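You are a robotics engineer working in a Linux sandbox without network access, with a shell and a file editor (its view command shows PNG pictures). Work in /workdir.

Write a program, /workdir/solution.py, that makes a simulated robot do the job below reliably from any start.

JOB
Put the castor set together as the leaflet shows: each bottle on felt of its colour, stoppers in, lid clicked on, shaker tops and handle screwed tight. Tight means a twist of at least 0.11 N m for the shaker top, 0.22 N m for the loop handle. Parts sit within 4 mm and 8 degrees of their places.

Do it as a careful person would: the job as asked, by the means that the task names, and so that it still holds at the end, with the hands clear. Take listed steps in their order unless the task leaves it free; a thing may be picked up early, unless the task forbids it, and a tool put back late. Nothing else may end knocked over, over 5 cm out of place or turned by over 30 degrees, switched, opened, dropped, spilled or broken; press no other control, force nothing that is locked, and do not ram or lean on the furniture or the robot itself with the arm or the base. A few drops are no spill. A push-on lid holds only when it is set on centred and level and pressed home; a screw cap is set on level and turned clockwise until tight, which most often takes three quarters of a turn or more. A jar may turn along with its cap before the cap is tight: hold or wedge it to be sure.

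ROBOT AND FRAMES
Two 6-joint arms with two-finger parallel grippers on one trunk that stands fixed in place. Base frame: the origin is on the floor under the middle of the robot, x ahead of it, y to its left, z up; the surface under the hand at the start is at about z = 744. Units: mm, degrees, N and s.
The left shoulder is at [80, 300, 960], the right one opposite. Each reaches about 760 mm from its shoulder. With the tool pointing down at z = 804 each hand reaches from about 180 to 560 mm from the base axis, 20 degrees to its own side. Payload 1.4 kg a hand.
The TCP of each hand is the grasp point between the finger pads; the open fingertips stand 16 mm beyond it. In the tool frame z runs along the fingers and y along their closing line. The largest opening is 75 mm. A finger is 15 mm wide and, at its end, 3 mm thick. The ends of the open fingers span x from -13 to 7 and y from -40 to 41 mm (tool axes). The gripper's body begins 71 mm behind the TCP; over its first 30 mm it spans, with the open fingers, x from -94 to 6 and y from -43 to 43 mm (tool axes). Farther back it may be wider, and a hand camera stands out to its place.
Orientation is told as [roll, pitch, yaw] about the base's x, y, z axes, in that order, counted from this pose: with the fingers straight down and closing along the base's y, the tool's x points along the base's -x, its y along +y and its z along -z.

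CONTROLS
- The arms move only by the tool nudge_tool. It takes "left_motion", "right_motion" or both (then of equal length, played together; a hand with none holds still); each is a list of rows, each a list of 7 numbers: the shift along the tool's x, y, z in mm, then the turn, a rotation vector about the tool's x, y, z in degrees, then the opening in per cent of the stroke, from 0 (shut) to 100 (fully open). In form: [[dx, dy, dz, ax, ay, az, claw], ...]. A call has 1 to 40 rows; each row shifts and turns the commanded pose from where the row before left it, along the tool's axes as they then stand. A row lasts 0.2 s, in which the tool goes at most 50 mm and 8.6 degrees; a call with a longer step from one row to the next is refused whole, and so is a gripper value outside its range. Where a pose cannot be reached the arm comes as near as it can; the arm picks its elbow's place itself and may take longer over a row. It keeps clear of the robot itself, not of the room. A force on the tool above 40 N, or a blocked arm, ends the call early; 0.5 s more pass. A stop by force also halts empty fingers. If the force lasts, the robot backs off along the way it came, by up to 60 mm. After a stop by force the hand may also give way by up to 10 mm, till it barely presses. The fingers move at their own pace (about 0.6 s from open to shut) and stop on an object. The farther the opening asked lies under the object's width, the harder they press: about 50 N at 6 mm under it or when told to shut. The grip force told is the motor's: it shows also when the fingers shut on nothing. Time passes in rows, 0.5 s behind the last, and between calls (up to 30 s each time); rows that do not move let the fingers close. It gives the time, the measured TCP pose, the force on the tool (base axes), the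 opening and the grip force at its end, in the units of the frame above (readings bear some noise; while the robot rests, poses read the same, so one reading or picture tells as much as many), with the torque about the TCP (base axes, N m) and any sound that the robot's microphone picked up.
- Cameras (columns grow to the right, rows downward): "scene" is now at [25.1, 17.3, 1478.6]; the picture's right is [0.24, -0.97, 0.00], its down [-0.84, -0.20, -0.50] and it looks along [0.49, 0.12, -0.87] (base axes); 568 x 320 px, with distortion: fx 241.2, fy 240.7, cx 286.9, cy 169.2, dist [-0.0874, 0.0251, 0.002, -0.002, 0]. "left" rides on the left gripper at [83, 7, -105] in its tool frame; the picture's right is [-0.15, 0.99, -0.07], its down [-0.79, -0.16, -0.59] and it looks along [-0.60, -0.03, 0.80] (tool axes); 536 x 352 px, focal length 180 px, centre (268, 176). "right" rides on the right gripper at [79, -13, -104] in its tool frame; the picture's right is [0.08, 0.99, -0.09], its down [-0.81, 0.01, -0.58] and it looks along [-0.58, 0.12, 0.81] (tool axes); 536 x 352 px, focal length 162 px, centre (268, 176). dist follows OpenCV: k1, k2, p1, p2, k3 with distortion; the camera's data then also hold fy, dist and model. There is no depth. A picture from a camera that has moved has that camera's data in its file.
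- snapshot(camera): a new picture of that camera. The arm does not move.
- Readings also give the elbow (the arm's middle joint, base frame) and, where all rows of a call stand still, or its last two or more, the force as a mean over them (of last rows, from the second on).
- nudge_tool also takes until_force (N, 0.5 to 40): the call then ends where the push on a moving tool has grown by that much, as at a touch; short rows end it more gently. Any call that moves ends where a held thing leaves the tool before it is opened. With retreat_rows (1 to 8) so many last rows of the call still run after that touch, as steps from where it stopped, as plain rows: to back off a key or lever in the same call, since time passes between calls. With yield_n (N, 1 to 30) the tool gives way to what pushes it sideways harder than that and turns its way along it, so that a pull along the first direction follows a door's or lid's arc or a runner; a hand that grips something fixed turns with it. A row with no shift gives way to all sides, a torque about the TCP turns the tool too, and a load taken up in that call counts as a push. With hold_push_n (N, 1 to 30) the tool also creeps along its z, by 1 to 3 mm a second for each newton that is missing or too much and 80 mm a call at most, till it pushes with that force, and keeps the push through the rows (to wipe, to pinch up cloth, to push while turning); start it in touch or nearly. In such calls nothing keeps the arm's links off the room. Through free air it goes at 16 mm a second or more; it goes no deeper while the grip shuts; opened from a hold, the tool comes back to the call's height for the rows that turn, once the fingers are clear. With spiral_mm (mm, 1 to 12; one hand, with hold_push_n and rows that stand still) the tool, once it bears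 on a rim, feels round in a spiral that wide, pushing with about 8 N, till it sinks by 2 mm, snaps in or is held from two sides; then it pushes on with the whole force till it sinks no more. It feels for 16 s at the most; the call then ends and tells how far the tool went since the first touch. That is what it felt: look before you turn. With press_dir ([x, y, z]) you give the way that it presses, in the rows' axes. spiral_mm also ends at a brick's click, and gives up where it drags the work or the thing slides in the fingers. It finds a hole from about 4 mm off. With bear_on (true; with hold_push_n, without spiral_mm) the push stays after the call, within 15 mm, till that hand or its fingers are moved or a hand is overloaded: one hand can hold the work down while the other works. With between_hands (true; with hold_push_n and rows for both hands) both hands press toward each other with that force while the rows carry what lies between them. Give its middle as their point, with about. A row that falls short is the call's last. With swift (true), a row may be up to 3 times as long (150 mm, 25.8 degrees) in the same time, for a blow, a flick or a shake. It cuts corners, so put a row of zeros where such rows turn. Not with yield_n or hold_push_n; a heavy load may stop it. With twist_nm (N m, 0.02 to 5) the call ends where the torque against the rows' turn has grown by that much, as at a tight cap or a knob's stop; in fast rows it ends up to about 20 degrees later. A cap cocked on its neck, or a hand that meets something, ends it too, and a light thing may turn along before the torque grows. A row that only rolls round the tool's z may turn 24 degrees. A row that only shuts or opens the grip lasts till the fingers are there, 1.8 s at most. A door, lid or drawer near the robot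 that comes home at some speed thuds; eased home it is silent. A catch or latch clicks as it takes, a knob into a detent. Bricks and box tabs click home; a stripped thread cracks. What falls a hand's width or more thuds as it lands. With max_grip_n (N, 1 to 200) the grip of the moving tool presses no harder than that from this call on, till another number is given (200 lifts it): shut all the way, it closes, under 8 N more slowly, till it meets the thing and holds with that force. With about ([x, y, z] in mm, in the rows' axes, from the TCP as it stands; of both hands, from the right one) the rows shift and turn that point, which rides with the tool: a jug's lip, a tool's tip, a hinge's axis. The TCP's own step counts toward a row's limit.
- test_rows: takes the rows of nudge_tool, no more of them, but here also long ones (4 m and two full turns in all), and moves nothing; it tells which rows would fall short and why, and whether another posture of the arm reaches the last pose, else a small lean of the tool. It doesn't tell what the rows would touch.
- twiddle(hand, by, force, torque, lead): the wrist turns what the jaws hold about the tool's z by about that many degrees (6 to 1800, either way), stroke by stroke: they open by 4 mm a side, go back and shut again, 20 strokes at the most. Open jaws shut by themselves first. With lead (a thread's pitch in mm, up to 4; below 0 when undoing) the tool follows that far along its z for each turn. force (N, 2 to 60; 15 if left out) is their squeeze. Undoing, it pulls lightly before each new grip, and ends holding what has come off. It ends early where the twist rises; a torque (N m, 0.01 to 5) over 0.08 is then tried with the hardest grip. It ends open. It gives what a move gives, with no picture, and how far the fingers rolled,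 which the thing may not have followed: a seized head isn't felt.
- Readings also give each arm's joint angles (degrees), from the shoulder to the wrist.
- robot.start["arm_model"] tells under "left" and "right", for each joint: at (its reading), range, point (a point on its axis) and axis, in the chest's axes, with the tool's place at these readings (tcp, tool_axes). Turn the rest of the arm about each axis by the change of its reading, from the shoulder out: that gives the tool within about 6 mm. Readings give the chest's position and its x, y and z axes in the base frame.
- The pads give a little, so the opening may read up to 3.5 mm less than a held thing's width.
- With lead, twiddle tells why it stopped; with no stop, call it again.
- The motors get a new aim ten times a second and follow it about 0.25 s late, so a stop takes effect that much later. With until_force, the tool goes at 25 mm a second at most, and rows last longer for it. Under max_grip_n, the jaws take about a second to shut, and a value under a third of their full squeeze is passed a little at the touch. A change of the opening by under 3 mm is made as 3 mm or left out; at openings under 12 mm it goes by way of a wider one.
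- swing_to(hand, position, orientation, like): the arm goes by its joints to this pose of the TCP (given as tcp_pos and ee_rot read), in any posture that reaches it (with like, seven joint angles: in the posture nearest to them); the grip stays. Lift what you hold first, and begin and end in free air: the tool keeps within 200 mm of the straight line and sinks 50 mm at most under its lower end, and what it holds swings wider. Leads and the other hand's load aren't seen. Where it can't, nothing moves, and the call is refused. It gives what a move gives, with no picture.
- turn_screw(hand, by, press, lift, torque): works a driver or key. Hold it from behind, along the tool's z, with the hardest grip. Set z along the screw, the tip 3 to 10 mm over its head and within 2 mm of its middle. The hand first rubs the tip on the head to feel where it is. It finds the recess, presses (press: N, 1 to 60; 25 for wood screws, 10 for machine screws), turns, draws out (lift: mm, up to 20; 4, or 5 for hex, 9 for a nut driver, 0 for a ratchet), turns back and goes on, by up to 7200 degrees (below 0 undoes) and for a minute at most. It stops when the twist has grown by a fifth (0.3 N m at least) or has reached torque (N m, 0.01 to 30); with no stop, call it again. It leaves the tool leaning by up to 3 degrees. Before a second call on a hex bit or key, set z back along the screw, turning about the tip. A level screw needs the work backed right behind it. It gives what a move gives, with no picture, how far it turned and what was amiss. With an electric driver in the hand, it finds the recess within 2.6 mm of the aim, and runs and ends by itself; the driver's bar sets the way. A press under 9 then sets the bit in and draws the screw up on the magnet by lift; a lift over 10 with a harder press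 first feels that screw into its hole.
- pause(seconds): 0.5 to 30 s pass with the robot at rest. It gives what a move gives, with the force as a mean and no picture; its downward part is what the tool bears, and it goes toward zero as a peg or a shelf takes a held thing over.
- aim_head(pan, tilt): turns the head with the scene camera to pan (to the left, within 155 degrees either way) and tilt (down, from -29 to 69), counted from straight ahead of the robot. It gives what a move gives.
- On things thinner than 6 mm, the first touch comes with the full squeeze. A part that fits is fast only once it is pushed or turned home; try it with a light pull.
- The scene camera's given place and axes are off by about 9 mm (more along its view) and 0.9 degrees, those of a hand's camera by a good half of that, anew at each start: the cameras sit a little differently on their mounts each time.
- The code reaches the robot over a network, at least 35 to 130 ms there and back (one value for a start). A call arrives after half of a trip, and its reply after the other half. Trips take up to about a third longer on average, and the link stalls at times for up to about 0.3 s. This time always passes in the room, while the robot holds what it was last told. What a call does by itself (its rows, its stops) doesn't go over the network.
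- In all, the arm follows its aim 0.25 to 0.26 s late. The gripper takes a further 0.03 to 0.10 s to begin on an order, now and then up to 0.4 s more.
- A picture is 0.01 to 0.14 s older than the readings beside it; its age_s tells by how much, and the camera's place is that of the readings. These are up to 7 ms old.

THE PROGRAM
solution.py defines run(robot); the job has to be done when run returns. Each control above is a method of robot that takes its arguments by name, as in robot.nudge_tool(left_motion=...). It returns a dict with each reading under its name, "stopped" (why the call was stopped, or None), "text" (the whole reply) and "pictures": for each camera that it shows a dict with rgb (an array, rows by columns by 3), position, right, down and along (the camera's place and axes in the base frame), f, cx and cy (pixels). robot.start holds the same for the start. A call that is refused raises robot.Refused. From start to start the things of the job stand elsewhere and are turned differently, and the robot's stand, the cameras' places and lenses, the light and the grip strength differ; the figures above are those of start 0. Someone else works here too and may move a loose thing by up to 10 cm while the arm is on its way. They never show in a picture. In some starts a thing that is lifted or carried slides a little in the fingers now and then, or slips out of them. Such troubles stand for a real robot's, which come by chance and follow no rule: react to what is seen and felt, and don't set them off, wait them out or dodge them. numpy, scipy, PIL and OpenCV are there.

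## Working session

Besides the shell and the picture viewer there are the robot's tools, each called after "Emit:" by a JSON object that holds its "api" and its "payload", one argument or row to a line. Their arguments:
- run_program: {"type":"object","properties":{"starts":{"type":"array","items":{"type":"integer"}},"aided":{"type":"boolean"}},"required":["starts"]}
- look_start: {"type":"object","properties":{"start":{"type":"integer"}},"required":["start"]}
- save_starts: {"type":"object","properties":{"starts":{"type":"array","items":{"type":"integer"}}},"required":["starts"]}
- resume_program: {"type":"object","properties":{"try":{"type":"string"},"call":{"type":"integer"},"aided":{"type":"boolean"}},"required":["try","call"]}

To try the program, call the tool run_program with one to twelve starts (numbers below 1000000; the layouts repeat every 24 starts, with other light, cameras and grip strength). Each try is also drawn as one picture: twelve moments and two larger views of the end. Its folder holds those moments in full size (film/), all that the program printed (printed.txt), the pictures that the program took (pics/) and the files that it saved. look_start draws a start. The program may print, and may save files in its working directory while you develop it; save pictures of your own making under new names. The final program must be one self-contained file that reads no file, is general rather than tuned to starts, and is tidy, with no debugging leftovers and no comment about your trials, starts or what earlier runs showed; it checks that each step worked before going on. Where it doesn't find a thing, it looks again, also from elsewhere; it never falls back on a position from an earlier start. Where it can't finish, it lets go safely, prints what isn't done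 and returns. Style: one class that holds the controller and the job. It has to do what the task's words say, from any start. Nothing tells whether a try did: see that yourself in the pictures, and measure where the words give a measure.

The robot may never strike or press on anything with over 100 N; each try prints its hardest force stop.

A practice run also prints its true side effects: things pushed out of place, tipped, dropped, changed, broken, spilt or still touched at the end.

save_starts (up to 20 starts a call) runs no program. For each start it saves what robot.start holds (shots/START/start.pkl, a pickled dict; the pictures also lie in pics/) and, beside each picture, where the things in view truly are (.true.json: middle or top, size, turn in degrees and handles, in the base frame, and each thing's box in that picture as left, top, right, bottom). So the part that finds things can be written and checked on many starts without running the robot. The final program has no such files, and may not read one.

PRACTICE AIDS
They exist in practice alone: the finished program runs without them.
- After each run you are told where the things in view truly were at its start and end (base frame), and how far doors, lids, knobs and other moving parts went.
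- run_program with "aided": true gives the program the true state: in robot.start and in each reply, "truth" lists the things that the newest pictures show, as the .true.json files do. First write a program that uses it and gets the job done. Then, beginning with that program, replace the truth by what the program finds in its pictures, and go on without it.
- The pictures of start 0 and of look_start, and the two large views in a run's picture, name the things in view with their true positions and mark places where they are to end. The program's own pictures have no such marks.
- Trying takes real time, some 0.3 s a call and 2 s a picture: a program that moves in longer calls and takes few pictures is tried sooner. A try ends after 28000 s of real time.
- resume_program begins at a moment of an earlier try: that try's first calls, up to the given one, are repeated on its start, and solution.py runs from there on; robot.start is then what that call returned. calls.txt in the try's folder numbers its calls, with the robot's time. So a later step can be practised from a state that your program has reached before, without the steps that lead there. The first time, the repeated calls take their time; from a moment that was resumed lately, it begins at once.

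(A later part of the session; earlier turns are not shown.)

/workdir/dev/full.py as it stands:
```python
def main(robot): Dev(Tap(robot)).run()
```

```bash
cd /workdir && ls && wc -l src/*.py dev/harness.py dev/dev2.py dev/full.py && cat mk.sh && cat src/a_geom.py src/b_arm.py
```

```text
__pycache__
dev
m0.png
m1.png
mk.sh
pics
runs
shots
show.py
solution.py
src
start0
tr.py
v.png
v2.png
   116 src/a_geom.py
   248 src/b_arm.py
   208 src/c_cam.py
   108 src/d_shapes.py
   161 src/e_fit.py
   147 src/f_find.py
    99 src/g_parts.py
   226 src/m_control.py
   221 src/n_survey.py
   109 src/p_plan.py
   160 src/q_hand.py
    75 src/r_fasten.py
    83 src/s_job.py
     3 src/z_run.py
    29 dev/harness.py
    59 dev/dev2.py
     1 dev/full.py
  2053 total
#!/bin/bash
cd /workdir; if [ -z "$1" ]; then cat src/[a-z]_*.py > solution.py; else cat src/[a-y]_*.py dev/harness.py dev/dev2.py dev/$1.py > solution.py; fi; python3 -m py_compile solution.py && wc -l solution.py
"""Assembles the castor set: frame, five bottles, stoppers, shaker tops, lid and handle.

The arms are first calibrated from their own hand cameras.  Every part is then located by
fitting its outline to several pictures, and every step is checked before the next begins.
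Lengths are in mm and angles in degrees; part dimensions are given for a set of scale 1.
"""
import contextlib
import functools
import itertools
from types import SimpleNamespace as Record

import cv2
import numpy as np
from numpy.linalg import inv as inverse
from scipy import ndimage, sparse
from scipy.linalg import block_diag
from scipy.optimize import linear_sum_assignment
from scipy.sparse.csgraph import connected_components, dijkstra
from scipy.spatial import ConvexHull, cKDTree
from scipy.spatial.transform import Rotation

HANDS = ("left", "right")
SIDE = {"left": 1.0, "right": -1.0}
OTHER = {"left": "right", "right": "left"}
UP = np.array([0.0, 0.0, 1.0])
TOOL_DOWN = np.diag([-1.0, 1.0, -1.0])


# ---------------------------------------------------------------- geometry

def vec(*values):
    return np.array(values, float)


def length(v):
    return np.linalg.norm(v, axis=-1)


def unit(v):
    return v / np.maximum(length(v), 1e-9)[..., None]


def wrap(angle, period=360.0):
    return (angle + period / 2) % period - period / 2


def heading(v):
    return np.degrees(np.arctan2(v[..., 1], v[..., 0]))


def bearing(angle):
    """Level unit vector(s) at the given heading."""
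    a = np.radians(angle)
    return np.stack([np.cos(a), np.sin(a), np.zeros_like(a)], -1)


def rotation(turn):
    turn = np.radians(np.asarray(turn, float))
    angle, cross = length(turn)[..., None, None], skew(unit(turn))
    return np.eye(3) + np.sin(angle) * cross + (1 - np.cos(angle)) * (cross @ cross)


def turn_of(matrix):
    axis = vec(matrix[2, 1] - matrix[1, 2], matrix[0, 2] - matrix[2, 0], matrix[1, 0] - matrix[0, 1])
    return unit(axis) * np.degrees(np.arctan2(length(axis), np.trace(matrix) - 1))


def turn_between(a, b):
    """The shortest turn that takes direction a to direction b."""
    axis = np.cross(a, b)
    return unit(axis) * np.degrees(np.arctan2(length(axis), a @ b))


def tool_axes(azimuth, tilt, roll=0.0):
    """Fingers down, then leaning by tilt so that they point towards the azimuth."""
    return (rotation(np.multiply.outer(azimuth, UP)) @ rotation(np.multiply.outer(tilt, [0, -1, 0]))
            @ TOOL_DOWN @ rotation([roll, 0, 0]))


def skew(v):
    m = np.zeros(v.shape[:-1] + (3, 3))
    m[..., 0, 1], m[..., 0, 2], m[..., 1, 2] = -v[..., 2], v[..., 1], -v[..., 0]
    return m - np.swapaxes(m, -1, -2)


def pose_of(position, axes=np.eye(3)):
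    pose = np.zeros(np.broadcast_shapes(np.shape(position)[:-1], np.shape(axes)[:-2]) + (4, 4))
    pose[..., :3, :3], pose[..., :3, 3], pose[..., 3, 3] = axes, position, 1
    return pose


def apply(pose, points):
    """One pose applied to many points, or many poses to one point."""
    points = np.asarray(points, float)
    return (points @ pose[:3, :3].T if pose.ndim == 2 else pose[..., :3, :3] @ points) + pose[..., :3, 3]


def shifted(pose, shift):
    return pose_of(shift) @ pose


def turned(pose, turn, about):
    r = rotation(turn)
    return pose_of(about - r @ about, r) @ pose


def blend(a, b, share):
    turn, share = turn_of(b[:3, :3] @ inverse(a[:3, :3])), np.asarray(share)[..., None]
    return pose_of(a[:3, 3] + share * (b[:3, 3] - a[:3, 3]), rotation(turn * share) @ a[:3, :3])


def orthonormal(axes):
    u, _, vt = np.linalg.svd(axes)
    return u @ vt


# ---------------------------------------------------------------- arm model

JOINTS = [0, 1, 3, 4, 5, 6]
STRAIGHT_AHEAD = vec(0, 0, 90, 0, 90, 0)
FULL_OPENING = 75.0
STIFFNESS = np.radians(vec(80, 80, 80, 10, 10, 10))     # N m per degree of lag
FRICTION = vec(0.42, 0.5, 0.6, 1.1, 1.0, 0.85)         # lag of a sliding joint ...
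FRICTION_PER_NM = vec(0.1, 0.125, 0.1, 0.4, 0.5, 0.5)   # ... and how it grows with the load
HOLDING_LEAD = 0.55                                     # share of it that keeps a resting joint's play taken up
PRESSING_LEAD = vec(0.55, 1, 0.8, 0.4, 0.55, 0.55)      # shares that make the stiff joints give way first
AIM_NOISE = vec(0.55, 0.55, 0.55, 0.1, 0.1, 0.1)        # scatter of the tool's aim from call to call
RUN_UP = vec(0.5, 0.7, 1.0, 1.0, 0.7, 0.7)              # the least step that surely makes a joint slide
PITCH_JOINTS = vec(0, 1, 1, 1, 0, 0) > 0
SWING = vec(1, 1, 0.9, 0.8, 0.7, 0.6)                   # how much a degree of each joint counts in a way's length
PARKED = vec(-35, -25, 85, 75, 90, 0)
DETOURS = [(40, 0), (90, 0), (150, 0), (40, 25), (90, 50), (150, 60), (200, 90), (120, 150)]   # up and inwards
TABLE_LEEWAY = 5.0                                      # the table's height is better known than other obstacles
# Calibration vector: joint zeros, flex per N m and backlash, then the camera's and the base's offsets.
JOINT_ERRORS, CAM_SHIFT, CAM_TURN, BASE_SHIFT, BASE_TURN = (
    slice(0, 18), slice(18, 21), slice(21, 24), slice(24, 27), slice(27, 30))
CAL_PRIOR = np.r_[np.zeros(6), 0.07, 0.05, 0.05, 0.3, 0.3, 0.3, 0.13, 0.12, 0.12, 0.11, 0.1, 0.06, np.zeros(12)]
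CAL_SIGMA = np.r_[0.01, 1, 1, 3, 2, 2, 0.03, 0.03, 0.03, 0.12, 0.12, 0.12, np.full(6, 0.05),
                  3.5, 3.5, 3.5, 0.35, 0.35, 0.35, 20, 20, 20, 2, 2, 2]


def read_pose(reading, hand):
    axes = Rotation.from_euler("xyz", reading[hand + "_ee_rot"], degrees=True).as_matrix()
    return pose_of(reading[hand + "_tcp_pos"], axes @ TOOL_DOWN)


def make_arm(start, hand):
    model, chest = start["arm_model"][hand], np.array(start["chest position"])
    angles = np.array(model["at"])[JOINTS]
    arm = Record(
        hand=hand, reference=angles, limits=np.array(model["range"], float)[JOINTS],
        axes=unit(np.array(model["axis"])[JOINTS]), points=np.array(model["point"])[JOINTS] + chest,
        tool=pose_of(np.array(model["tcp"]) + chest, orthonormal(np.array(model["tool_axes"]).T)),
        mount=inverse(read_pose(start, hand)) @ told_pose(start["pictures"][hand]), cal=CAL_PRIOR.copy(),
        motors=angles.copy(), aim=angles.copy(), way=np.ones(6),
        lags=np.r_[FRICTION, np.zeros(7)], lag_doubt=np.diag(np.r_[np.full(12, 0.2 ** 2), 0]),
        opening=start[hand + "_grip_width"], claw=FULL_OPENING, held=None, grip=None)
    arm.command = arm.tool
    arm.tool, arm.points, arm.axes = chain(arm, STRAIGHT_AHEAD)
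    arm.reference = STRAIGHT_AHEAD
    arm.limits[0, 1] = 80                                 # the arm stays clear of the head's mast
    arm.limits[2, 0] = 24                                 # the elbow stays bent
    return arm


def chain(arm, q):
    """Tool pose, and a point and the direction of each joint axis."""
    turns = rotation((q - arm.reference)[..., None] * arm.axes)
    r, t, points, axes = np.broadcast_to(np.eye(3), q.shape[:-1] + (3, 3)), np.zeros(3), [], []
    for j in range(6):
        points.append(r @ arm.points[j] + t)
        axes.append(r @ arm.axes[j])
        r = r @ turns[..., j, :, :]
        t = points[j] - r @ arm.points[j]
    return pose_of(t, r) @ arm.tool, np.stack(points, -2), np.stack(axes, -2)


def jacobian(points, axes, at):
    """Shift (mm) and turn (degrees) at a point for one degree of each joint."""
    return np.vstack([np.radians(skew(axes) @ (at - points)[..., None])[..., 0].T, axes.T])


def solve_joints(arm, poses, margin=3.0):
    """Link angles for true tool poses; NaN where a motor would come within the margin of its stop."""
    motion = inverse(arm_base(arm)) @ poses @ inverse(arm.tool)
    centre = vec(*arm.points[4, :2], arm.points[5, 2])
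    wrist = apply(motion, centre) - arm.points[0]
    axes = rotation(-heading(wrist)[..., None] * UP) @ motion[..., :3, :3]
    pitch = np.arctan2(-axes[..., 2, 0], axes[..., 0, 0])
    yaw, roll = np.arcsin(np.clip(axes[..., 1, 0], -1, 1)), np.arctan2(-axes[..., 1, 2], axes[..., 1, 1])
    # In the arm's upright plane, as complex numbers: outwards and down.
    shoulder, upper, fore, last = np.diff(np.vstack([arm.points[:4], centre]) @ [1, 0, -1j])
    span = length(wrist[..., :2]) - 1j * wrist[..., 2] - shoulder - last * np.exp(1j * pitch)
    cosine = (abs(span) ** 2 - abs(upper) ** 2 - abs(fore) ** 2) / (2 * abs(upper * fore))
    elbow = np.arccos(np.clip(cosine, -1, 1)) - np.angle(fore / upper)
    lean = np.angle(span) - np.angle(upper + fore * np.exp(1j * elbow))
    q = np.stack([np.radians(heading(wrist)), lean, elbow, pitch - lean - elbow, yaw, roll], -1)
    q = STRAIGHT_AHEAD + wrap(np.degrees(q)) * np.sign(arm.axes.sum(1))
    room = np.minimum(q - arm.cal[:6] - arm.limits[:, 0], arm.limits[:, 1] - q + arm.cal[:6])
    return np.where(room.min(-1, keepdims=True) > margin, q, np.nan)


def read_motors(arm, reading):
    """Motor angles, refined by the tool position, which is told more finely."""
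    q = np.array(reading[arm.hand + "_joint angles"])[JOINTS]
    now, points, axes = chain(arm, q)
    told = read_pose(reading, arm.hand)
    weights = vec(0.4, 0.4, 0.4, 1, 1, 1)
    error = np.r_[told[:3, 3] - now[:3, 3], turn_of(told[:3, :3] @ now[:3, :3].T)] * weights
    jac = jacobian(points, axes, now[:3, 3]) * weights[:, None]
    return q + np.linalg.solve(jac.T @ jac + np.eye(6), jac.T @ error)


def holding_torque(arm, q):
    """Torque (N m) with which each motor carries the arm's weight."""
    tool, p, axes = chain(arm, q)
    links = [(1.3, (p[1] + p[2]) / 2), (1.0, (p[2] + p[3]) / 2), (0.47, 0.3 * p[3] + 0.7 * p[4]),
             (0.4, p[5]), (0.7, apply(tool, [-35, 0, -95]))]
    torque = np.zeros(6)
    for j, (mass, centre) in enumerate(links, 2):
        lever = centre - p[:j]
        torque[:j] += 9.81e-3 * mass * (axes[:j, 0] * lever[:, 1] - axes[:j, 1] * lever[:, 0])
    return torque


def joint_error_basis(arm, motors, lag):
    """Maps the joint part of the calibration vector to link angle minus motor angle."""
    torque = holding_torque(arm, motors) + STIFFNESS * lag
    return np.hstack([np.eye(6), -np.diag(torque), -np.diag(np.tanh(torque / 0.08))])


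def link_angles(arm, motors, lag):
    return motors + joint_error_basis(arm, motors, lag) @ arm.cal[JOINT_ERRORS]


def camera_mount(arm):
    return pose_of(arm.mount[:3, 3] + arm.cal[CAM_SHIFT], rotation(arm.cal[CAM_TURN]) @ arm.mount[:3, :3])


def arm_base(arm):
    """Takes the arm model's frame to the frame of the table."""
    return shifted(turned(np.eye(4), arm.cal[BASE_TURN], arm.points[0]), arm.cal[BASE_SHIFT])


def joints_now(arm):
    return link_angles(arm, arm.motors, arm.aim - arm.motors)


def tool_at(arm, q):
    return arm_base(arm) @ chain(arm, q)[0]


def tool_now(arm):
    return tool_at(arm, joints_now(arm))


def tool_jacobian(arm, q, local=(0, 0, 0)):
    tool, points, axes = chain(arm, q)
    turn = arm_base(arm)[:3, :3]
    return block_diag(turn, turn) @ jacobian(points, axes, apply(tool, local))


def friction(arm, q):
    return arm.lags[:6] + FRICTION_PER_NM * np.abs(holding_torque(arm, q))


def push_lag(arm, q, force, local=(0, 0, 0)):
    """The lag with which the motors exert a force at a point of the tool."""
    return tool_jacobian(arm, q, local)[:3].T @ np.degrees(force) / 1000 / STIFFNESS


def weight_lag(arm, q):
    return push_lag(arm, q, UP, apply(arm.grip, UP * arm.held.shape.height / 2)) if arm.held else np.zeros(6)


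def resting_lag(arm, q):
    return arm.lags[6:12] + arm.lags[12] * weight_lag(arm, q)


def expect_weight(arm, weight):
    arm.lag_doubt[12], arm.lag_doubt[:, 12] = 0, 0
    arm.lags[12], arm.lag_doubt[12, 12] = weight, (0.4 * weight) ** 2


def learn_lags(arm, slid):
    """Kalman update of friction, bias and held weight from the joints that have just slid freely."""
    q = joints_now(arm)
    spread = np.linalg.pinv(tool_jacobian(arm, q)) * AIM_NOISE
    noise = (spread @ spread.T + 0.06 ** 2 * np.eye(6))[slid][:, slid]
    model = np.c_[np.diag(arm.way), np.eye(6), weight_lag(arm, q)][slid]
    surprise = (arm.aim - arm.motors - arm.way * friction(arm, q) - resting_lag(arm, q))[slid]
    weight = inverse(model @ arm.lag_doubt @ model.T + noise)
    if surprise @ weight @ surprise < 80:
        gain = arm.lag_doubt @ model.T @ weight
        arm.lags += gain @ surprise
        arm.lag_doubt -= gain @ model @ arm.lag_doubt
    arm.lag_doubt[6:12, 6:12] += 0.02 ** 2 * np.eye(6)


def aim_for(arm, q, lead):
    """The motors' aim that holds the links at q while leading them by so many degrees."""
    lag = lead + resting_lag(arm, q)
    return 2 * q - link_angles(arm, q, lag) + lag


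def eased(rows):
    """Shares of a way that start and end gently."""
    t = np.linspace(0, 1, int(rows) + 3)[1:]
    return t - 0.12 * np.sin(2 * np.pi * t)


def run_up(jac):
    """A small step of all joints that lowers the tool a little and hardly moves it sideways."""
    steps = box(*[(1, -1)] * 6) * RUN_UP
    steps = steps[steps[:, 0] > 0]
    shifts = [(steps * group) @ jac[:3].T for group in (PITCH_JOINTS, ~PITCH_JOINTS)]
    return steps[sum(length(shift[:, :2]) + 3 * np.maximum(shift[:, 2], 0) for shift in shifts).argmin()]


def finger_thickness(z):
    return np.interp(z, [-57, 16], [24, 3])


def finger_back(z):
    return np.interp(z, [-56, -49, -32, 16], [-93, -68, -42, -8])


def hand_pieces(opening):
    """Convex pieces of the fingers and the gripper's body, in the tool's frame."""
    fingers = [np.array([(x, side * (opening / 2 + y), z) for z in levels
                         for x in (7, finger_back(z)) for y in (0, finger_thickness(z))])
               for side in (1, -1) for levels in ((16, -32), (-32, -57, -72))]
    return fingers + [np.array(list(itertools.product((7, -94), (-50, 50), (-68, -130))), float)]


def gripper_balls(opening):
    """Balls (x, y, z, radius) in the tool's frame that cover the gripper."""
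    balls = [(x, y, -86, 24) for x in (-75, -45, -12) for y in (-34, 0, 34)] + [(-44, 0, -115, 34), (-44, 0, -165, 45)]
    for z in (14.5, 9, 3, -4, -13, -24, -37, -52, -63):
        r = finger_thickness(z) / 2
        for x in np.linspace(7 - r, finger_back(z) + r, int((7 - finger_back(z)) / (r + 4)) + 1):
            balls += [(x, side * (opening / 2 + r), z, r) for side in (1, -1)]
    return np.array(balls)


def arm_balls(arm, path, opening, cargo=()):
    """Centres (for each set of link angles) and radii of the balls that cover forearm, hand, camera and cargo."""
    tool, points, _ = chain(arm, path)
    camera = apply(camera_mount(arm), [0, 0, -12])
    bracket = np.c_[np.linspace([0, 0, -122], camera, 5), [10, 10, 10, 10, 21]]
    balls = np.vstack([gripper_balls(opening), bracket, *cargo])
    centres = balls[:, :3] @ np.swapaxes(tool[:, :3, :3], 1, 2) + tool[:, None, :3, 3]
    links = np.array([[0, 0, 1], [0, 1, 0], [0.3, 0.7, 0], [0.6, 0.4, 0], [1, 0, 0]]) @ points[:, 2:5]
    return apply(arm_base(arm), np.concatenate([centres, links], 1)), np.r_[balls[:, 3], np.full(5, 52)]


def cargo_of(arm):
    if arm.held is None:
        return ()
    shape = arm.held.shape
    points = apply(arm.grip, thinned(shape.skin, max(shape.height, 2 * shape.radius) / 9))
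    return np.c_[points, np.full(len(points), 2)]
```

```bash
cd /workdir && cat src/c_cam.py src/d_shapes.py src/e_fit.py
```

```text
# ---------------------------------------------------------------- cameras and calibration

def told_pose(picture):
    return pose_of(picture["position"], orthonormal(np.c_[picture["right"], picture["down"], picture["along"]]))


def make_view(picture, arm=None):
    """An undistorted picture together with all that fixes its camera's pose."""
    rgb, f = np.ascontiguousarray(picture["rgb"], np.uint8), picture["f"]
    if arm is None:
        lens = np.array([[f, 0, picture["cx"]], [0, picture.get("fy", f), picture["cy"]], [0, 0, 1]])
        ideal = np.array([[f, 0, picture["cx"]], [0, f, picture["cy"]], [0, 0, 1]])
        rgb = cv2.undistort(rgb, lens, np.array(picture.get("dist", np.zeros(5)), float), None, ideal)
    view = Record(rgb=rgb, f=f, centre=vec(picture["cx"], picture["cy"]), told=told_pose(picture),
                  arm=arm, slack=np.zeros(6), edges={})
    if arm is not None:
        view.motors, view.opening = arm.motors.copy(), arm.opening
        view.basis = joint_error_basis(arm, arm.motors, arm.aim - arm.motors)
    place_view(view)
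    hand = hulls_of(view, hand_pieces(arm.opening), view.tool) if arm else []
    view.clear = (~paint(view, hand, 3)).astype(np.float32)
    return view


def place_view(view):
    """Sets the view's pose; returns its derivatives by the arm's calibration and by its own slack."""
    arm = view.arm
    if arm is None:
        view.pose = shifted(turned(view.told, view.slack[3:], view.told[:3, 3]), view.slack[:3])
        return None, np.eye(6)
    tool, points, axes = chain(arm, view.motors + view.basis @ arm.cal[JOINT_ERRORS] + view.slack)
    base = arm_base(arm)
    view.tool = base @ tool
    view.pose = view.tool @ camera_mount(arm)
    points = apply(base, points)
    jac = jacobian(points, axes @ base[:3, :3].T, view.pose[:3, 3])
    return np.hstack([jac @ view.basis, block_diag(view.tool[:3, :3], view.tool[:3, :3]), np.eye(6, 3),
                      jacobian(points[[0, 0, 0]], np.eye(3), view.pose[:3, 3])]), jac


def project(view, points):
    local = (points - view.pose[:3, 3]) @ view.pose[:3, :3]
    depth = local[..., 2:]
    return np.where(depth > 5, local[..., :2] / np.maximum(depth, 5) * view.f + view.centre, -1e4)


def rays(view, pixels):
    xy = (np.asarray(pixels, float) - view.centre) / view.f
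    return unit(np.concatenate([xy, np.ones_like(xy[..., :1])], -1) @ view.pose[:3, :3].T)


def at_height(view, pixels, z):
    d = rays(view, pixels)
    return view.pose[:3, 3] + d * (z - view.pose[2, 3]) / np.minimum(d[..., 2:], -1e-3)


def sight(tool, spots):
    """Roughly how well a hand's camera shows spots; its fingers hide one side of the picture."""
    x, y, z = (apply(inverse(tool), spots) - [80, 0, -105]).T
    distance = np.sqrt(x * x + y * y + z * z)
    return ((x < 0.1 * z) & (x > -0.8 * z) & (abs(y) < 0.7 * distance)) * np.minimum(280 / distance, 1) ** 2


def find_features(view):
    grey = cv2.cvtColor(view.rgb, cv2.COLOR_RGB2GRAY)
    sift = cv2.SIFT_create(1500, 3, 0.01, enable_precise_upscale=True)
    keys, codes = sift.detectAndCompute(grey, cv2.erode(view.clear.astype(np.uint8), np.ones((7, 7))))
    keep = [i for i, key in enumerate(keys) if key.size < 10]
    if not keep:
        return np.zeros((0, 2)), np.zeros((0, 128), np.float32)
    return np.array([keys[i].pt for i in keep]), np.sqrt(codes[keep] / codes[keep].sum(1, keepdims=True))


def match_features(view_a, view_b, features_a, features_b, calibrated):
    """Index pairs of features that show the same point."""
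    (pixels_a, codes_a), (pixels_b, codes_b) = features_a, features_b
    none = np.zeros((0, 2), int)
    if min(len(codes_a), len(codes_b)) < 20:
        return none
    rays_a, rays_b = rays(view_a, pixels_a).astype(np.float32), rays(view_b, pixels_b).astype(np.float32)
    base = unit(view_b.pose[:3, 3] - view_a.pose[:3, 3]).astype(np.float32)
    alike = codes_a @ codes_b.T
    a, b = np.arange(len(alike)), alike.argmax(1)
    best = alike[a, b]
    keep = alike.max(0)[b] == best
    alike[a, b] = 0
    keep &= 1 - best < (0.8 if calibrated else 0.62) * (1 - alike.max(1))
    off_plane = np.abs((np.cross(base, rays_a) * rays_b[b]).sum(1))
    keep &= off_plane < (0.006 if calibrated else 0.2)
    keep &= (rays_a - rays_b[b]) @ base > (0 if calibrated else -0.1)
    a, b = a[keep], b[keep]
    if len(a) >= 12 and not calibrated:
        _, good = cv2.findEssentialMat((pixels_a[a] - view_a.centre) / view_a.f,
                                       (pixels_b[b] - view_b.centre) / view_b.f,
                                       np.eye(3), cv2.USAC_FAST, 0.99, 0.006)
        if good is None:
            return none
        a, b = a[good.ravel() > 0], b[good.ravel() > 0]
    return np.c_[a, b] if len(a) >= (6 if calibrated else 12) else none


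def link_tracks(views, features, calibrated):
    """Sightings of common points, as arrays of view number, point number and image coordinates."""
    first = np.cumsum([0] + [len(pixels) for pixels, _ in features])
    pairs = np.vstack([match_features(views[i], views[j], features[i], features[j], calibrated) + first[[i, j]]
                       for i, j in itertools.combinations(range(len(views)), 2)])
    graph = sparse.coo_matrix((np.ones(len(pairs)), pairs.T), shape=(first[-1], first[-1]))
    track = connected_components(graph, directed=False)[1]
    seen_by = np.repeat(np.arange(len(views)), np.diff(first))
    xy = np.vstack([(pixels - view.centre) / view.f for view, (pixels, _) in zip(views, features)])
    count = np.bincount(track)[track]
    distinct = np.bincount(np.unique(np.c_[track, seen_by], axis=0)[:, 0])[track]
    keep = (count >= 2) & (distinct >= 0.9 * count)
    return seen_by[keep], np.unique(track[keep], return_inverse=True)[1], xy[keep]


def sum_by(index, values, size):
    total = np.zeros((size,) + values.shape[1:])
    np.add.at(total, index, values)
    return total


def adjust_bundle(arms, views, tracks, tolerances):
    """Fits the arms' calibration to the tracks.  Returns the points that several views agree on."""
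    seen_by, point, xy = tracks
    first = np.unique(point, return_index=True)[1]
    n, m, size = len(views), len(first), len(CAL_PRIOR)
    anchors = np.array([view.pose for view in views])[seen_by[first]]
    anchor = anchors[point]
    places = np.c_[xy[first], np.full(m, 2.0)]            # direction and inverse depth (1/m) from the anchor
    focal = np.array([view.f for view in views])[seen_by]
    slack_sigma = [np.full(6, 0.04) if view.arm else vec(7, 7, 7, 0.7, 0.7, 0.7) for view in views]
    prior_weight = np.concatenate([CAL_SIGMA] * len(arms) + slack_sigma) ** -2.0
    for round_, tolerance in enumerate([20.0] * 4 + list(tolerances)):
        by_unknowns = np.zeros((6 * n, len(prior_weight)))
        for i, view in enumerate(views):
            by_cal, by_slack = place_view(view)
            rows = by_unknowns[6 * i:6 * i + 6]
            rows[:, len(arms) * size + 6 * i:][:, :6] = by_slack
            if view.arm:
                rows[:, HANDS.index(view.arm.hand) * size:][:, :size] = by_cal
        pose = np.array([view.pose for view in views])[seen_by]
        back = np.swapaxes(pose[:, :3, :3], 1, 2)
        spread = np.concatenate([anchor[:, :3, :2], (anchor[:, :3, 3:] - pose[:, :3, 3:]) / 1000], 2)
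        ray = np.einsum("nij,nj->ni", spread, places[point]) + anchor[:, :3, 2]
        local = np.einsum("nij,nj->ni", back, ray)
        depth = np.maximum(local[:, 2], 0.1)
        image = local[:, :2] / depth[:, None]
        residual = (image - xy) * focal[:, None]
        miss = length(residual)
        weight = (local[:, 2] > 0.1) / np.hypot(tolerance, miss)
        lens = np.concatenate([np.broadcast_to(np.eye(2), (len(xy), 2, 2)), -image[..., None]], 2)
        by_ray = lens @ back * (focal / depth * weight)[:, None, None]
        by_place = by_ray @ spread
        by_pose = np.concatenate([-by_ray * places[point, 2, None, None] / 1000, np.radians(by_ray @ skew(ray))], 2)
        residual = residual * weight[:, None]
        place_cov = inverse(sum_by(point, np.swapaxes(by_place, 1, 2) @ by_place, m) + 0.3 * np.eye(3))
        place_grad = sum_by(point, np.einsum("nij,ni->nj", by_place, residual), m)
        if round_ >= 4:                                   # the first rounds only triangulate
            mixed = sum_by(seen_by * m + point, np.swapaxes(by_pose, 1, 2) @ by_place, n * m).reshape(n, m, 6, 3)
            gain = (mixed @ place_cov).transpose(0, 2, 1, 3).reshape(6 * n, -1)
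            mixed = mixed.transpose(0, 2, 1, 3).reshape(6 * n, -1)
            normal = block_diag(*sum_by(seen_by, np.swapaxes(by_pose, 1, 2) @ by_pose, n)) - gain @ mixed.T
            grad = sum_by(seen_by, np.einsum("nij,ni->nj", by_pose, residual), n).ravel() - gain @ place_grad.ravel()
            for i, view in enumerate(views):              # the fingertips lie near where they are read
                if view.arm:
                    tip, block = view.tool[:3, 3], slice(6 * i, 6 * i + 6)
                    by_camera = np.hstack([np.eye(3), -np.radians(skew(tip - view.pose[:3, 3]))]) / 8
                    normal[block, block] += by_camera.T @ by_camera
                    grad[block] += by_camera.T @ (tip - chain(view.arm, view.motors)[0][:3, 3]) / 8
            off_prior = np.concatenate([arm.cal - CAL_PRIOR for arm in arms] + [view.slack for view in views])
            step = -np.linalg.solve(by_unknowns.T @ normal @ by_unknowns + np.diag(prior_weight),
                                    by_unknowns.T @ grad + prior_weight * off_prior)
            for i, arm in enumerate(arms):
                arm.cal += step[i * size:(i + 1) * size]
            for view, change in zip(views, step[len(arms) * size:].reshape(n, 6)):
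                view.slack += change
            place_grad += (mixed.T @ (by_unknowns @ step)).reshape(m, 3)
        places -= np.einsum("nij,nj->ni", place_cov, place_grad)
        places[:, 2] = np.clip(places[:, 2], 0.01, 12)
    for view in views:
        place_view(view)
    world = anchors[:, :3, 3] + np.einsum("nij,nj->ni", anchors[:, :3, :3],
                                          np.c_[places[:, :2], np.ones(m)]) * 1000 / places[:, 2:]
    sure = np.bincount(point[miss < 0.8], minlength=m) >= 3
    return world[sure]


def calibrate(arms, views, first_time):
    """Calibrates the arms from the views; returns the points that several of them show."""
    features = [find_features(view) for view in views]
    if first_time:
        adjust_bundle(arms, views, link_tracks(views, features, False), np.geomspace(8, 0.5, 16))
    return adjust_bundle(arms, views, link_tracks(views, features, True), np.geomspace(1.0, 0.3, 14))


def fit_plane(points, tolerance):
    """The upward normal of the plane that holds most of the points, and those points."""
    if len(points) < 8:
        raise RuntimeError("the table and the leaflet were not seen")
    a, b, c = points[np.random.default_rng(0).integers(len(points), size=(3, 3000))]
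    normals = unit(np.cross(b - a, c - a))
    near = np.abs(normals @ points.T - (normals * a).sum(1)[:, None]) < tolerance * length(normals)[:, None]
    points = points[near[near.sum(1).argmax()]]
    normal = np.linalg.svd(points - points.mean(0), full_matrices=False)[2][2]
    return normal * np.sign(normal[2]), points


# ---------------------------------------------------------------- the parts' shapes
# A shape has convex pieces, which fill its space; its outline is drawn from solids and wires.

MAP_STEP = 2.0
WORK_AREA = ((210, -520), (830, 660))
LEAFLET = (420, 315)
TABLE_DEPTH = 450.0                                       # how far the table reaches in front of the leaflet
LOOP, LOOP_WIDTH, LOOP_WIRE = 112.0, 51.2, 7.6            # the handle's loop: height of its middle, and size
KNOB, KNOB_WIDTH = 21.5, 13.0                             # the lid's knob
SOCKETS = (vec(-70, 0, 0), vec(-10, 0, 0))
SEATS = {name: 55 * bearing(72.0 * i) for i, name in enumerate(("yellow", "red", "white", "blue", "green"))}


def circle(radius, z, centre=(0, 0, 0), count=24):
    return bearing(np.arange(count) * 360 / count) * radius + UP * z + centre


def hoop(section, centre=(0, 0, 0), count=48):
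    """A round wire whose cross-section has the given (radius, height) corners."""
    return np.stack([circle(r, z, centre, count) for r, z in section], 1)


def hoop_pieces(wire):
    return [np.vstack([wire[i - 4], wire[i]]) for i in range(0, len(wire), 4)]


def lathe(profile, centre=(0, 0, 0)):
    """Convex pieces of a turned body; the profile lists (radius, height) from the foot up."""
    return [np.vstack([circle(*low, centre), circle(*high, centre)]) for low, high in zip(profile, profile[1:])]


def box(*spans):
    return np.array(list(itertools.product(*spans)), float)


def spread(area, step, z):
    """A level grid over an area given by its lower and upper corner."""
    return box(*[np.arange(low, high + 1e-6, step) for low, high in zip(*area)], [z])


def skin_of(pieces, spacing=3.0):
    """Points that cover the surface of convex pieces."""
    points = []
    for piece in pieces:
        for corners in piece[ConvexHull(piece, qhull_options="QJ").simplices]:
            n = int(length(corners - np.roll(corners, 1, 0)).max() / spacing) + 1
            a, b = np.triu_indices(n + 1)
            points.append(np.c_[a, b - a, n - b] @ corners / n)
    return thinned(np.vstack(points), spacing)


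def thinned(points, spacing):
    return points[np.unique(np.floor(points / spacing) @ [1, 1e3, 1e6], return_index=True)[1]]


def make_shape(profile, wires=(), more=(), solids=None):
    pieces = lathe(profile) + list(more)
    skin = skin_of(pieces)
    return Record(pieces=pieces, solids=lathe(profile) if solids is None else solids, wires=list(wires), skin=skin,
                  profile=np.array(profile, float), height=skin[:, 2].max(), radius=length(skin[:, :2]).max())


def frame_shape():
    rings = [hoop([(20.3, 0), (20.3, 7.2), (24.2, 8.7), (24.2, 0)], seat) for seat in SEATS.values()]
    tops = [ring[:, 1:3] for ring in rings]
    spokes = [np.linspace(seat * 0.26, seat * 0.55, 8)[:, None] + np.cross(UP, unit(seat)) * [[3.2], [-3.2]] + UP * 7
              for seat in SEATS.values()]
    return make_shape([(13.5, 0), (13.5, 8), (11.7, 16), (12, 27.3)], tops + spokes + [hoop([(4.5, 26)], count=16),
                      hoop([(12, 27)], count=24)], [piece for ring in rings for piece in hoop_pieces(ring)])


def stand_shape():
    column = [(14, 15), (7, 26), (10, 34), (8, 39), (12, 43), (12, 45), (3.8, 45.1), (3.8, 83)]
    plate = [(90, 0), (90, 7), (85, 15)]
    felts = [hoop([(19.5, 20.7)], seat) for seat in SEATS.values()]
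    rims = [lathe([(23.5, 15), (22, 23)], seat)[0] for seat in SEATS.values()]
    shape = make_shape(column, felts + [hoop(plate[1:], count=96)], lathe(plate) + rims, lathe(column)[-3:])
    return shape


def holder_shape():
    board = box((-100, 100), (-30, 30), (0, 12))
    sockets = [lathe([(11, 12), (11, 28)], at)[0] for at in SOCKETS]
    return make_shape([(1, 0), (1, 12)], [hoop([(6.8, 28)], at, 32) for at in SOCKETS],
                      [board, box((57, 63), (-3, 3), (12, 22))] + sockets, [board[1::2]])


def handle_shape():
    section = circle(LOOP_WIRE / 2, 0, count=8)[:, :2] + [(LOOP_WIDTH - LOOP_WIRE) / 2, 0]
    loop = hoop(section)[..., [0, 2, 1]] + UP * LOOP
    return make_shape([(12, 0), (12, 13), (7, 16), (6, 48), (11, 58), (11, 69), (5.5, 80), (4.5, 88)], [loop],
                      hoop_pieces(loop))


SHAPES = {
    "stand": stand_shape(),
    "frame": frame_shape(),
    "bottle": make_shape([(19, 0), (19, 58), (10, 86), (10, 104)], [hoop([(6.5, 104)])]),
    "shaker": make_shape([(19, 0), (19, 60), (12, 72), (12, 90)], [hoop([(8.5, 90)])]),
    "jar": make_shape([(19, 0), (19, 60), (15, 65), (15, 82)], [hoop([(12, 82)])]),
    "stopper": make_shape([(6, 0), (6.5, 14), (9.8, 15), (9.8, 19), (7, 22), (11, 27), (10.5, 38), (4.5, 45)]),
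    "top": make_shape([(15.7, 0), (15.5, 13), (14.3, 17), (11, 20.5), (6, 23)]),
    "lid": make_shape([(19, 0), (18.5, 13.5), (15, 18), (3, 22), (6.5, 27.5), (2.5, 33)], [hoop([(18.3, 13.5)])]),
    "handle": handle_shape(),
    "holder": holder_shape(),
}


# ---------------------------------------------------------------- fitting outlines to pictures

def sample(image, pixels):
    """Bilinear look-up; zero outside the image."""
    flat = np.ascontiguousarray(pixels, np.float32).reshape(-1, 2)
    grid = np.resize(flat, (-(-len(flat) // 1024), 1024, 2))
    values = cv2.remap(image, grid, None, cv2.INTER_LINEAR).reshape((-1,) + image.shape[2:])
    return values[:len(flat)].reshape(pixels.shape[:-1] + image.shape[2:])


def edge_field(view, blur):
    """Edge direction as a doubled angle, scaled by the edge's strength against its surroundings."""
    if blur not in view.edges:
        rgb = cv2.GaussianBlur(np.sqrt(view.rgb.astype(np.float32) + 8), (0, 0), blur)
        grey = rgb.mean(2, keepdims=True)
        mixed = grey + 2.0 * (rgb - grey)
        gx, gy = cv2.Scharr(mixed, -1, 1, 0) / 32, cv2.Scharr(mixed, -1, 0, 1) / 32
        xx, xy, yy = (gx * gx).mean(2), (gx * gy).mean(2), (gy * gy).mean(2)
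        strength = np.sqrt(xx + yy) + 1e-6
        around = cv2.GaussianBlur(cv2.dilate(strength, np.ones((5, 5))), (0, 0), 1.5 * blur)
        view.edges[blur] = np.dstack([xx - yy, 2 * xy]) * (view.clear / (strength * (around + 0.12 / blur)))[..., None]
    return view.edges[blur]


def hull_of(view, points):
    """A convex piece as the view sees it, or None where it is not in front of the camera."""
    pixels = project(view, points)
    front = pixels[:, 0] > -1e4
    if front.sum() < 3:
        return None
    points, pixels = points[front], pixels[front]
    order = cv2.convexHull(pixels.astype(np.float32), returnPoints=False).ravel()
    corners = pixels[order]
    sides = np.roll(corners, -1, 0) - corners
    normals = unit(sides[:, ::-1] * [1, -1])
    return Record(points=points[order], corners=corners, sides=length(sides), normals=normals,
                  offsets=(normals * corners).sum(1), depth=length(points.mean(0) - view.pose[:3, 3]))


def hulls_of(view, pieces, pose):
    return [hull for hull in (hull_of(view, apply(pose, piece)) for piece in pieces) if hull]


def outside(hull, pixels):
    return (pixels @ hull.normals.T - hull.offsets).max(1)


def paint(view, hulls, grow=0):
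    mask = np.zeros(view.rgb.shape[:2], np.uint8)
    for hull in hulls:
        cv2.fillConvexPoly(mask, np.round(hull.corners * 8).astype(np.int32), 1, cv2.LINE_8, 3)
    return cv2.dilate(mask, np.ones((2 * grow + 1, 2 * grow + 1))) > 0


def outline(view, shape, pose, covers=()):
    """Visible points of a shape's silhouette and wires, with their normals in the picture."""
    hulls = hulls_of(view, shape.solids, pose)
    points, normals = [np.zeros((0, 3))], [np.zeros((0, 2))]
    for hull in hulls:
        run = np.r_[0, np.cumsum(hull.sides)]
        at = np.arange(0, run[-1] - 0.1, max(1.5, run[-1] / 120))
        side = np.searchsorted(run, at, "right") - 1
        share = ((at - run[side]) / hull.sides[side])[:, None]
        along = hull.points[side] * (1 - share) + np.roll(hull.points, -1, 0)[side] * share
        beyond = project(view, along) + 0.2 * hull.normals[side]
        bare = np.ones(len(along), bool)
        for other in hulls:
            bare &= outside(other, beyond) > 0
        points.append(along[bare])
        normals.append(hull.normals[side][bare])
    for wire in shape.wires:
        wire = apply(pose, wire)
        pixels = project(view, wire)
        across = unit(np.gradient(pixels.mean(1), axis=0))[:, ::-1] * [1, -1]
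        for side in (1, -1)[:wire.shape[1]]:
            along = wire[np.arange(len(wire)), (side * (pixels * across[:, None]).sum(2)).argmax(1)]
            bare = np.ones(len(along), bool)
            for hull in hulls if wire.shape[1] > 1 else ():
                bare &= (outside(hull, project(view, along)) > 0) | (length(along - view.pose[:3, 3]) < hull.depth)
            points.append(along[bare])
            normals.append(across[bare])
    points, normals = np.vstack(points), np.vstack(normals)
    if not len(points):
        return points, normals
    pixels, depth = project(view, points), length(points - view.pose[:3, 3])
    seen = sample(view.clear, pixels) > 0.99
    for hull in covers:
        seen &= (outside(hull, pixels) > 1) | (depth < hull.depth)
    return points[seen], normals[seen]


def agreement(view, points, normals, changes, blur):
    """How well the edges lie along an outline, summed over its points, after each of many changes of pose."""
    if not len(points):
        return np.zeros(len(changes))
    camera = (inverse(view.pose) @ changes)[:, :3].astype(np.float32)
    local = camera.reshape(-1, 4) @ np.c_[points, np.ones(len(points))].T.astype(np.float32)
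    x, y, z = np.swapaxes(local.reshape(len(changes), 3, -1), 0, 1)
    gain = np.float32(view.f) / np.maximum(z, 1)
    field = cv2.remap(edge_field(view, blur), x * gain + float(view.centre[0]), y * gain + float(view.centre[1]),
                      cv2.INTER_LINEAR)
    nx, ny = normals.T.astype(np.float32)
    return field.reshape(len(changes), -1) @ np.c_[nx * nx - ny * ny, 2 * nx * ny].ravel()


def covers_in(view, things):
    return [hull for thing in things for hull in hulls_of(view, thing.shape.pieces, thing.pose)]


def support(view, shape, pose, others=()):
    """The mean edge agreement of a shape in one view, give or take 2 mm; None if too little of it is in sight."""
    points, normals = outline(view, shape, pose, covers_in(view, others))
    moves = pose_of(box(*[np.linspace(-2, 2, 7)] * 2, [0]) @ view.pose[:3, :3].T)
    return agreement(view, points, normals, moves, 0.75).max() / len(points) if len(points) > 20 else None


def fit_shape(views, shape, pose, reach, others=(), pivot=None, axes=np.eye(3), trust=0.0):
    """Moves a shape until its outline lies on the edges of all views.

    reach holds how far to search: shift along and turn about the axes, and per cent of size.
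    trust is what a change by the whole reach costs.  The score is the mean edge agreement.
    """
    reach = np.r_[reach, np.zeros(7 - len(reach))].astype(float)
    pivot = pose[:3, 3] if pivot is None else pivot
    covers = [covers_in(view, others) for view in views]
    random = np.random.default_rng(0)

    def changes(steps):
        turn = Rotation.from_rotvec(steps[:, 3:6] @ axes.T, degrees=True).as_matrix()
        change = np.tile(np.eye(4), (len(steps), 1, 1))
        change[:, :3, :3] = turn * (1 + steps[:, 6, None, None] / 100)
        change[:, :3, 3] = pivot + steps[:, :3] @ axes.T - change[:, :3, :3] @ pivot
        return change

    def scorer(step, blur, most):
        base = changes(step[None])[0]
        outlines = [outline(view, shape, base @ pose, cover) for view, cover in zip(views, covers)]
        count = sum(len(points) for points, _ in outlines)
        skip = count // most + 1

        def scores(steps):
            change = changes(steps) @ inverse(base)
            return sum(agreement(view, points[::skip], normals[::skip], change, blur)
                       for view, (points, normals) in zip(views, outlines)) * skip / max(count, 30)
        return scores, count

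    def cost(steps):
        return trust * ((steps / np.maximum(reach, 1e-9)) ** 2).sum(1)

    crowd = np.vstack([np.zeros(7), random.uniform(-1, 1, (1500, 7)) * reach])
    best = crowd[:1]
    for blur, rounds in ((1.6, (40, 30, 20)), (0.75, (25, 20, 15, 12)), (0.75, (12, 10, 10, 8))):
        scores, count = scorer(best[0], blur, 600 if blur > 1 else 2000)
        for kept in rounds:
            best = crowd[np.argsort(cost(crowd) - scores(crowd))[:kept]]
            a, b, c = best[random.integers(kept, size=(3, 300))]
            jitter = random.normal(size=(300, 7)) * reach * random.uniform(0, 0.06 * blur ** 2, (300, 1))
            crowd = np.vstack([best, np.clip(a + (b - c) * random.uniform(0, 1, (300, 1)) + jitter, -reach, reach)])
    return Record(pose=changes(best[:1])[0] @ pose, step=best[0], score=scores(best[:1])[0], count=count)
```

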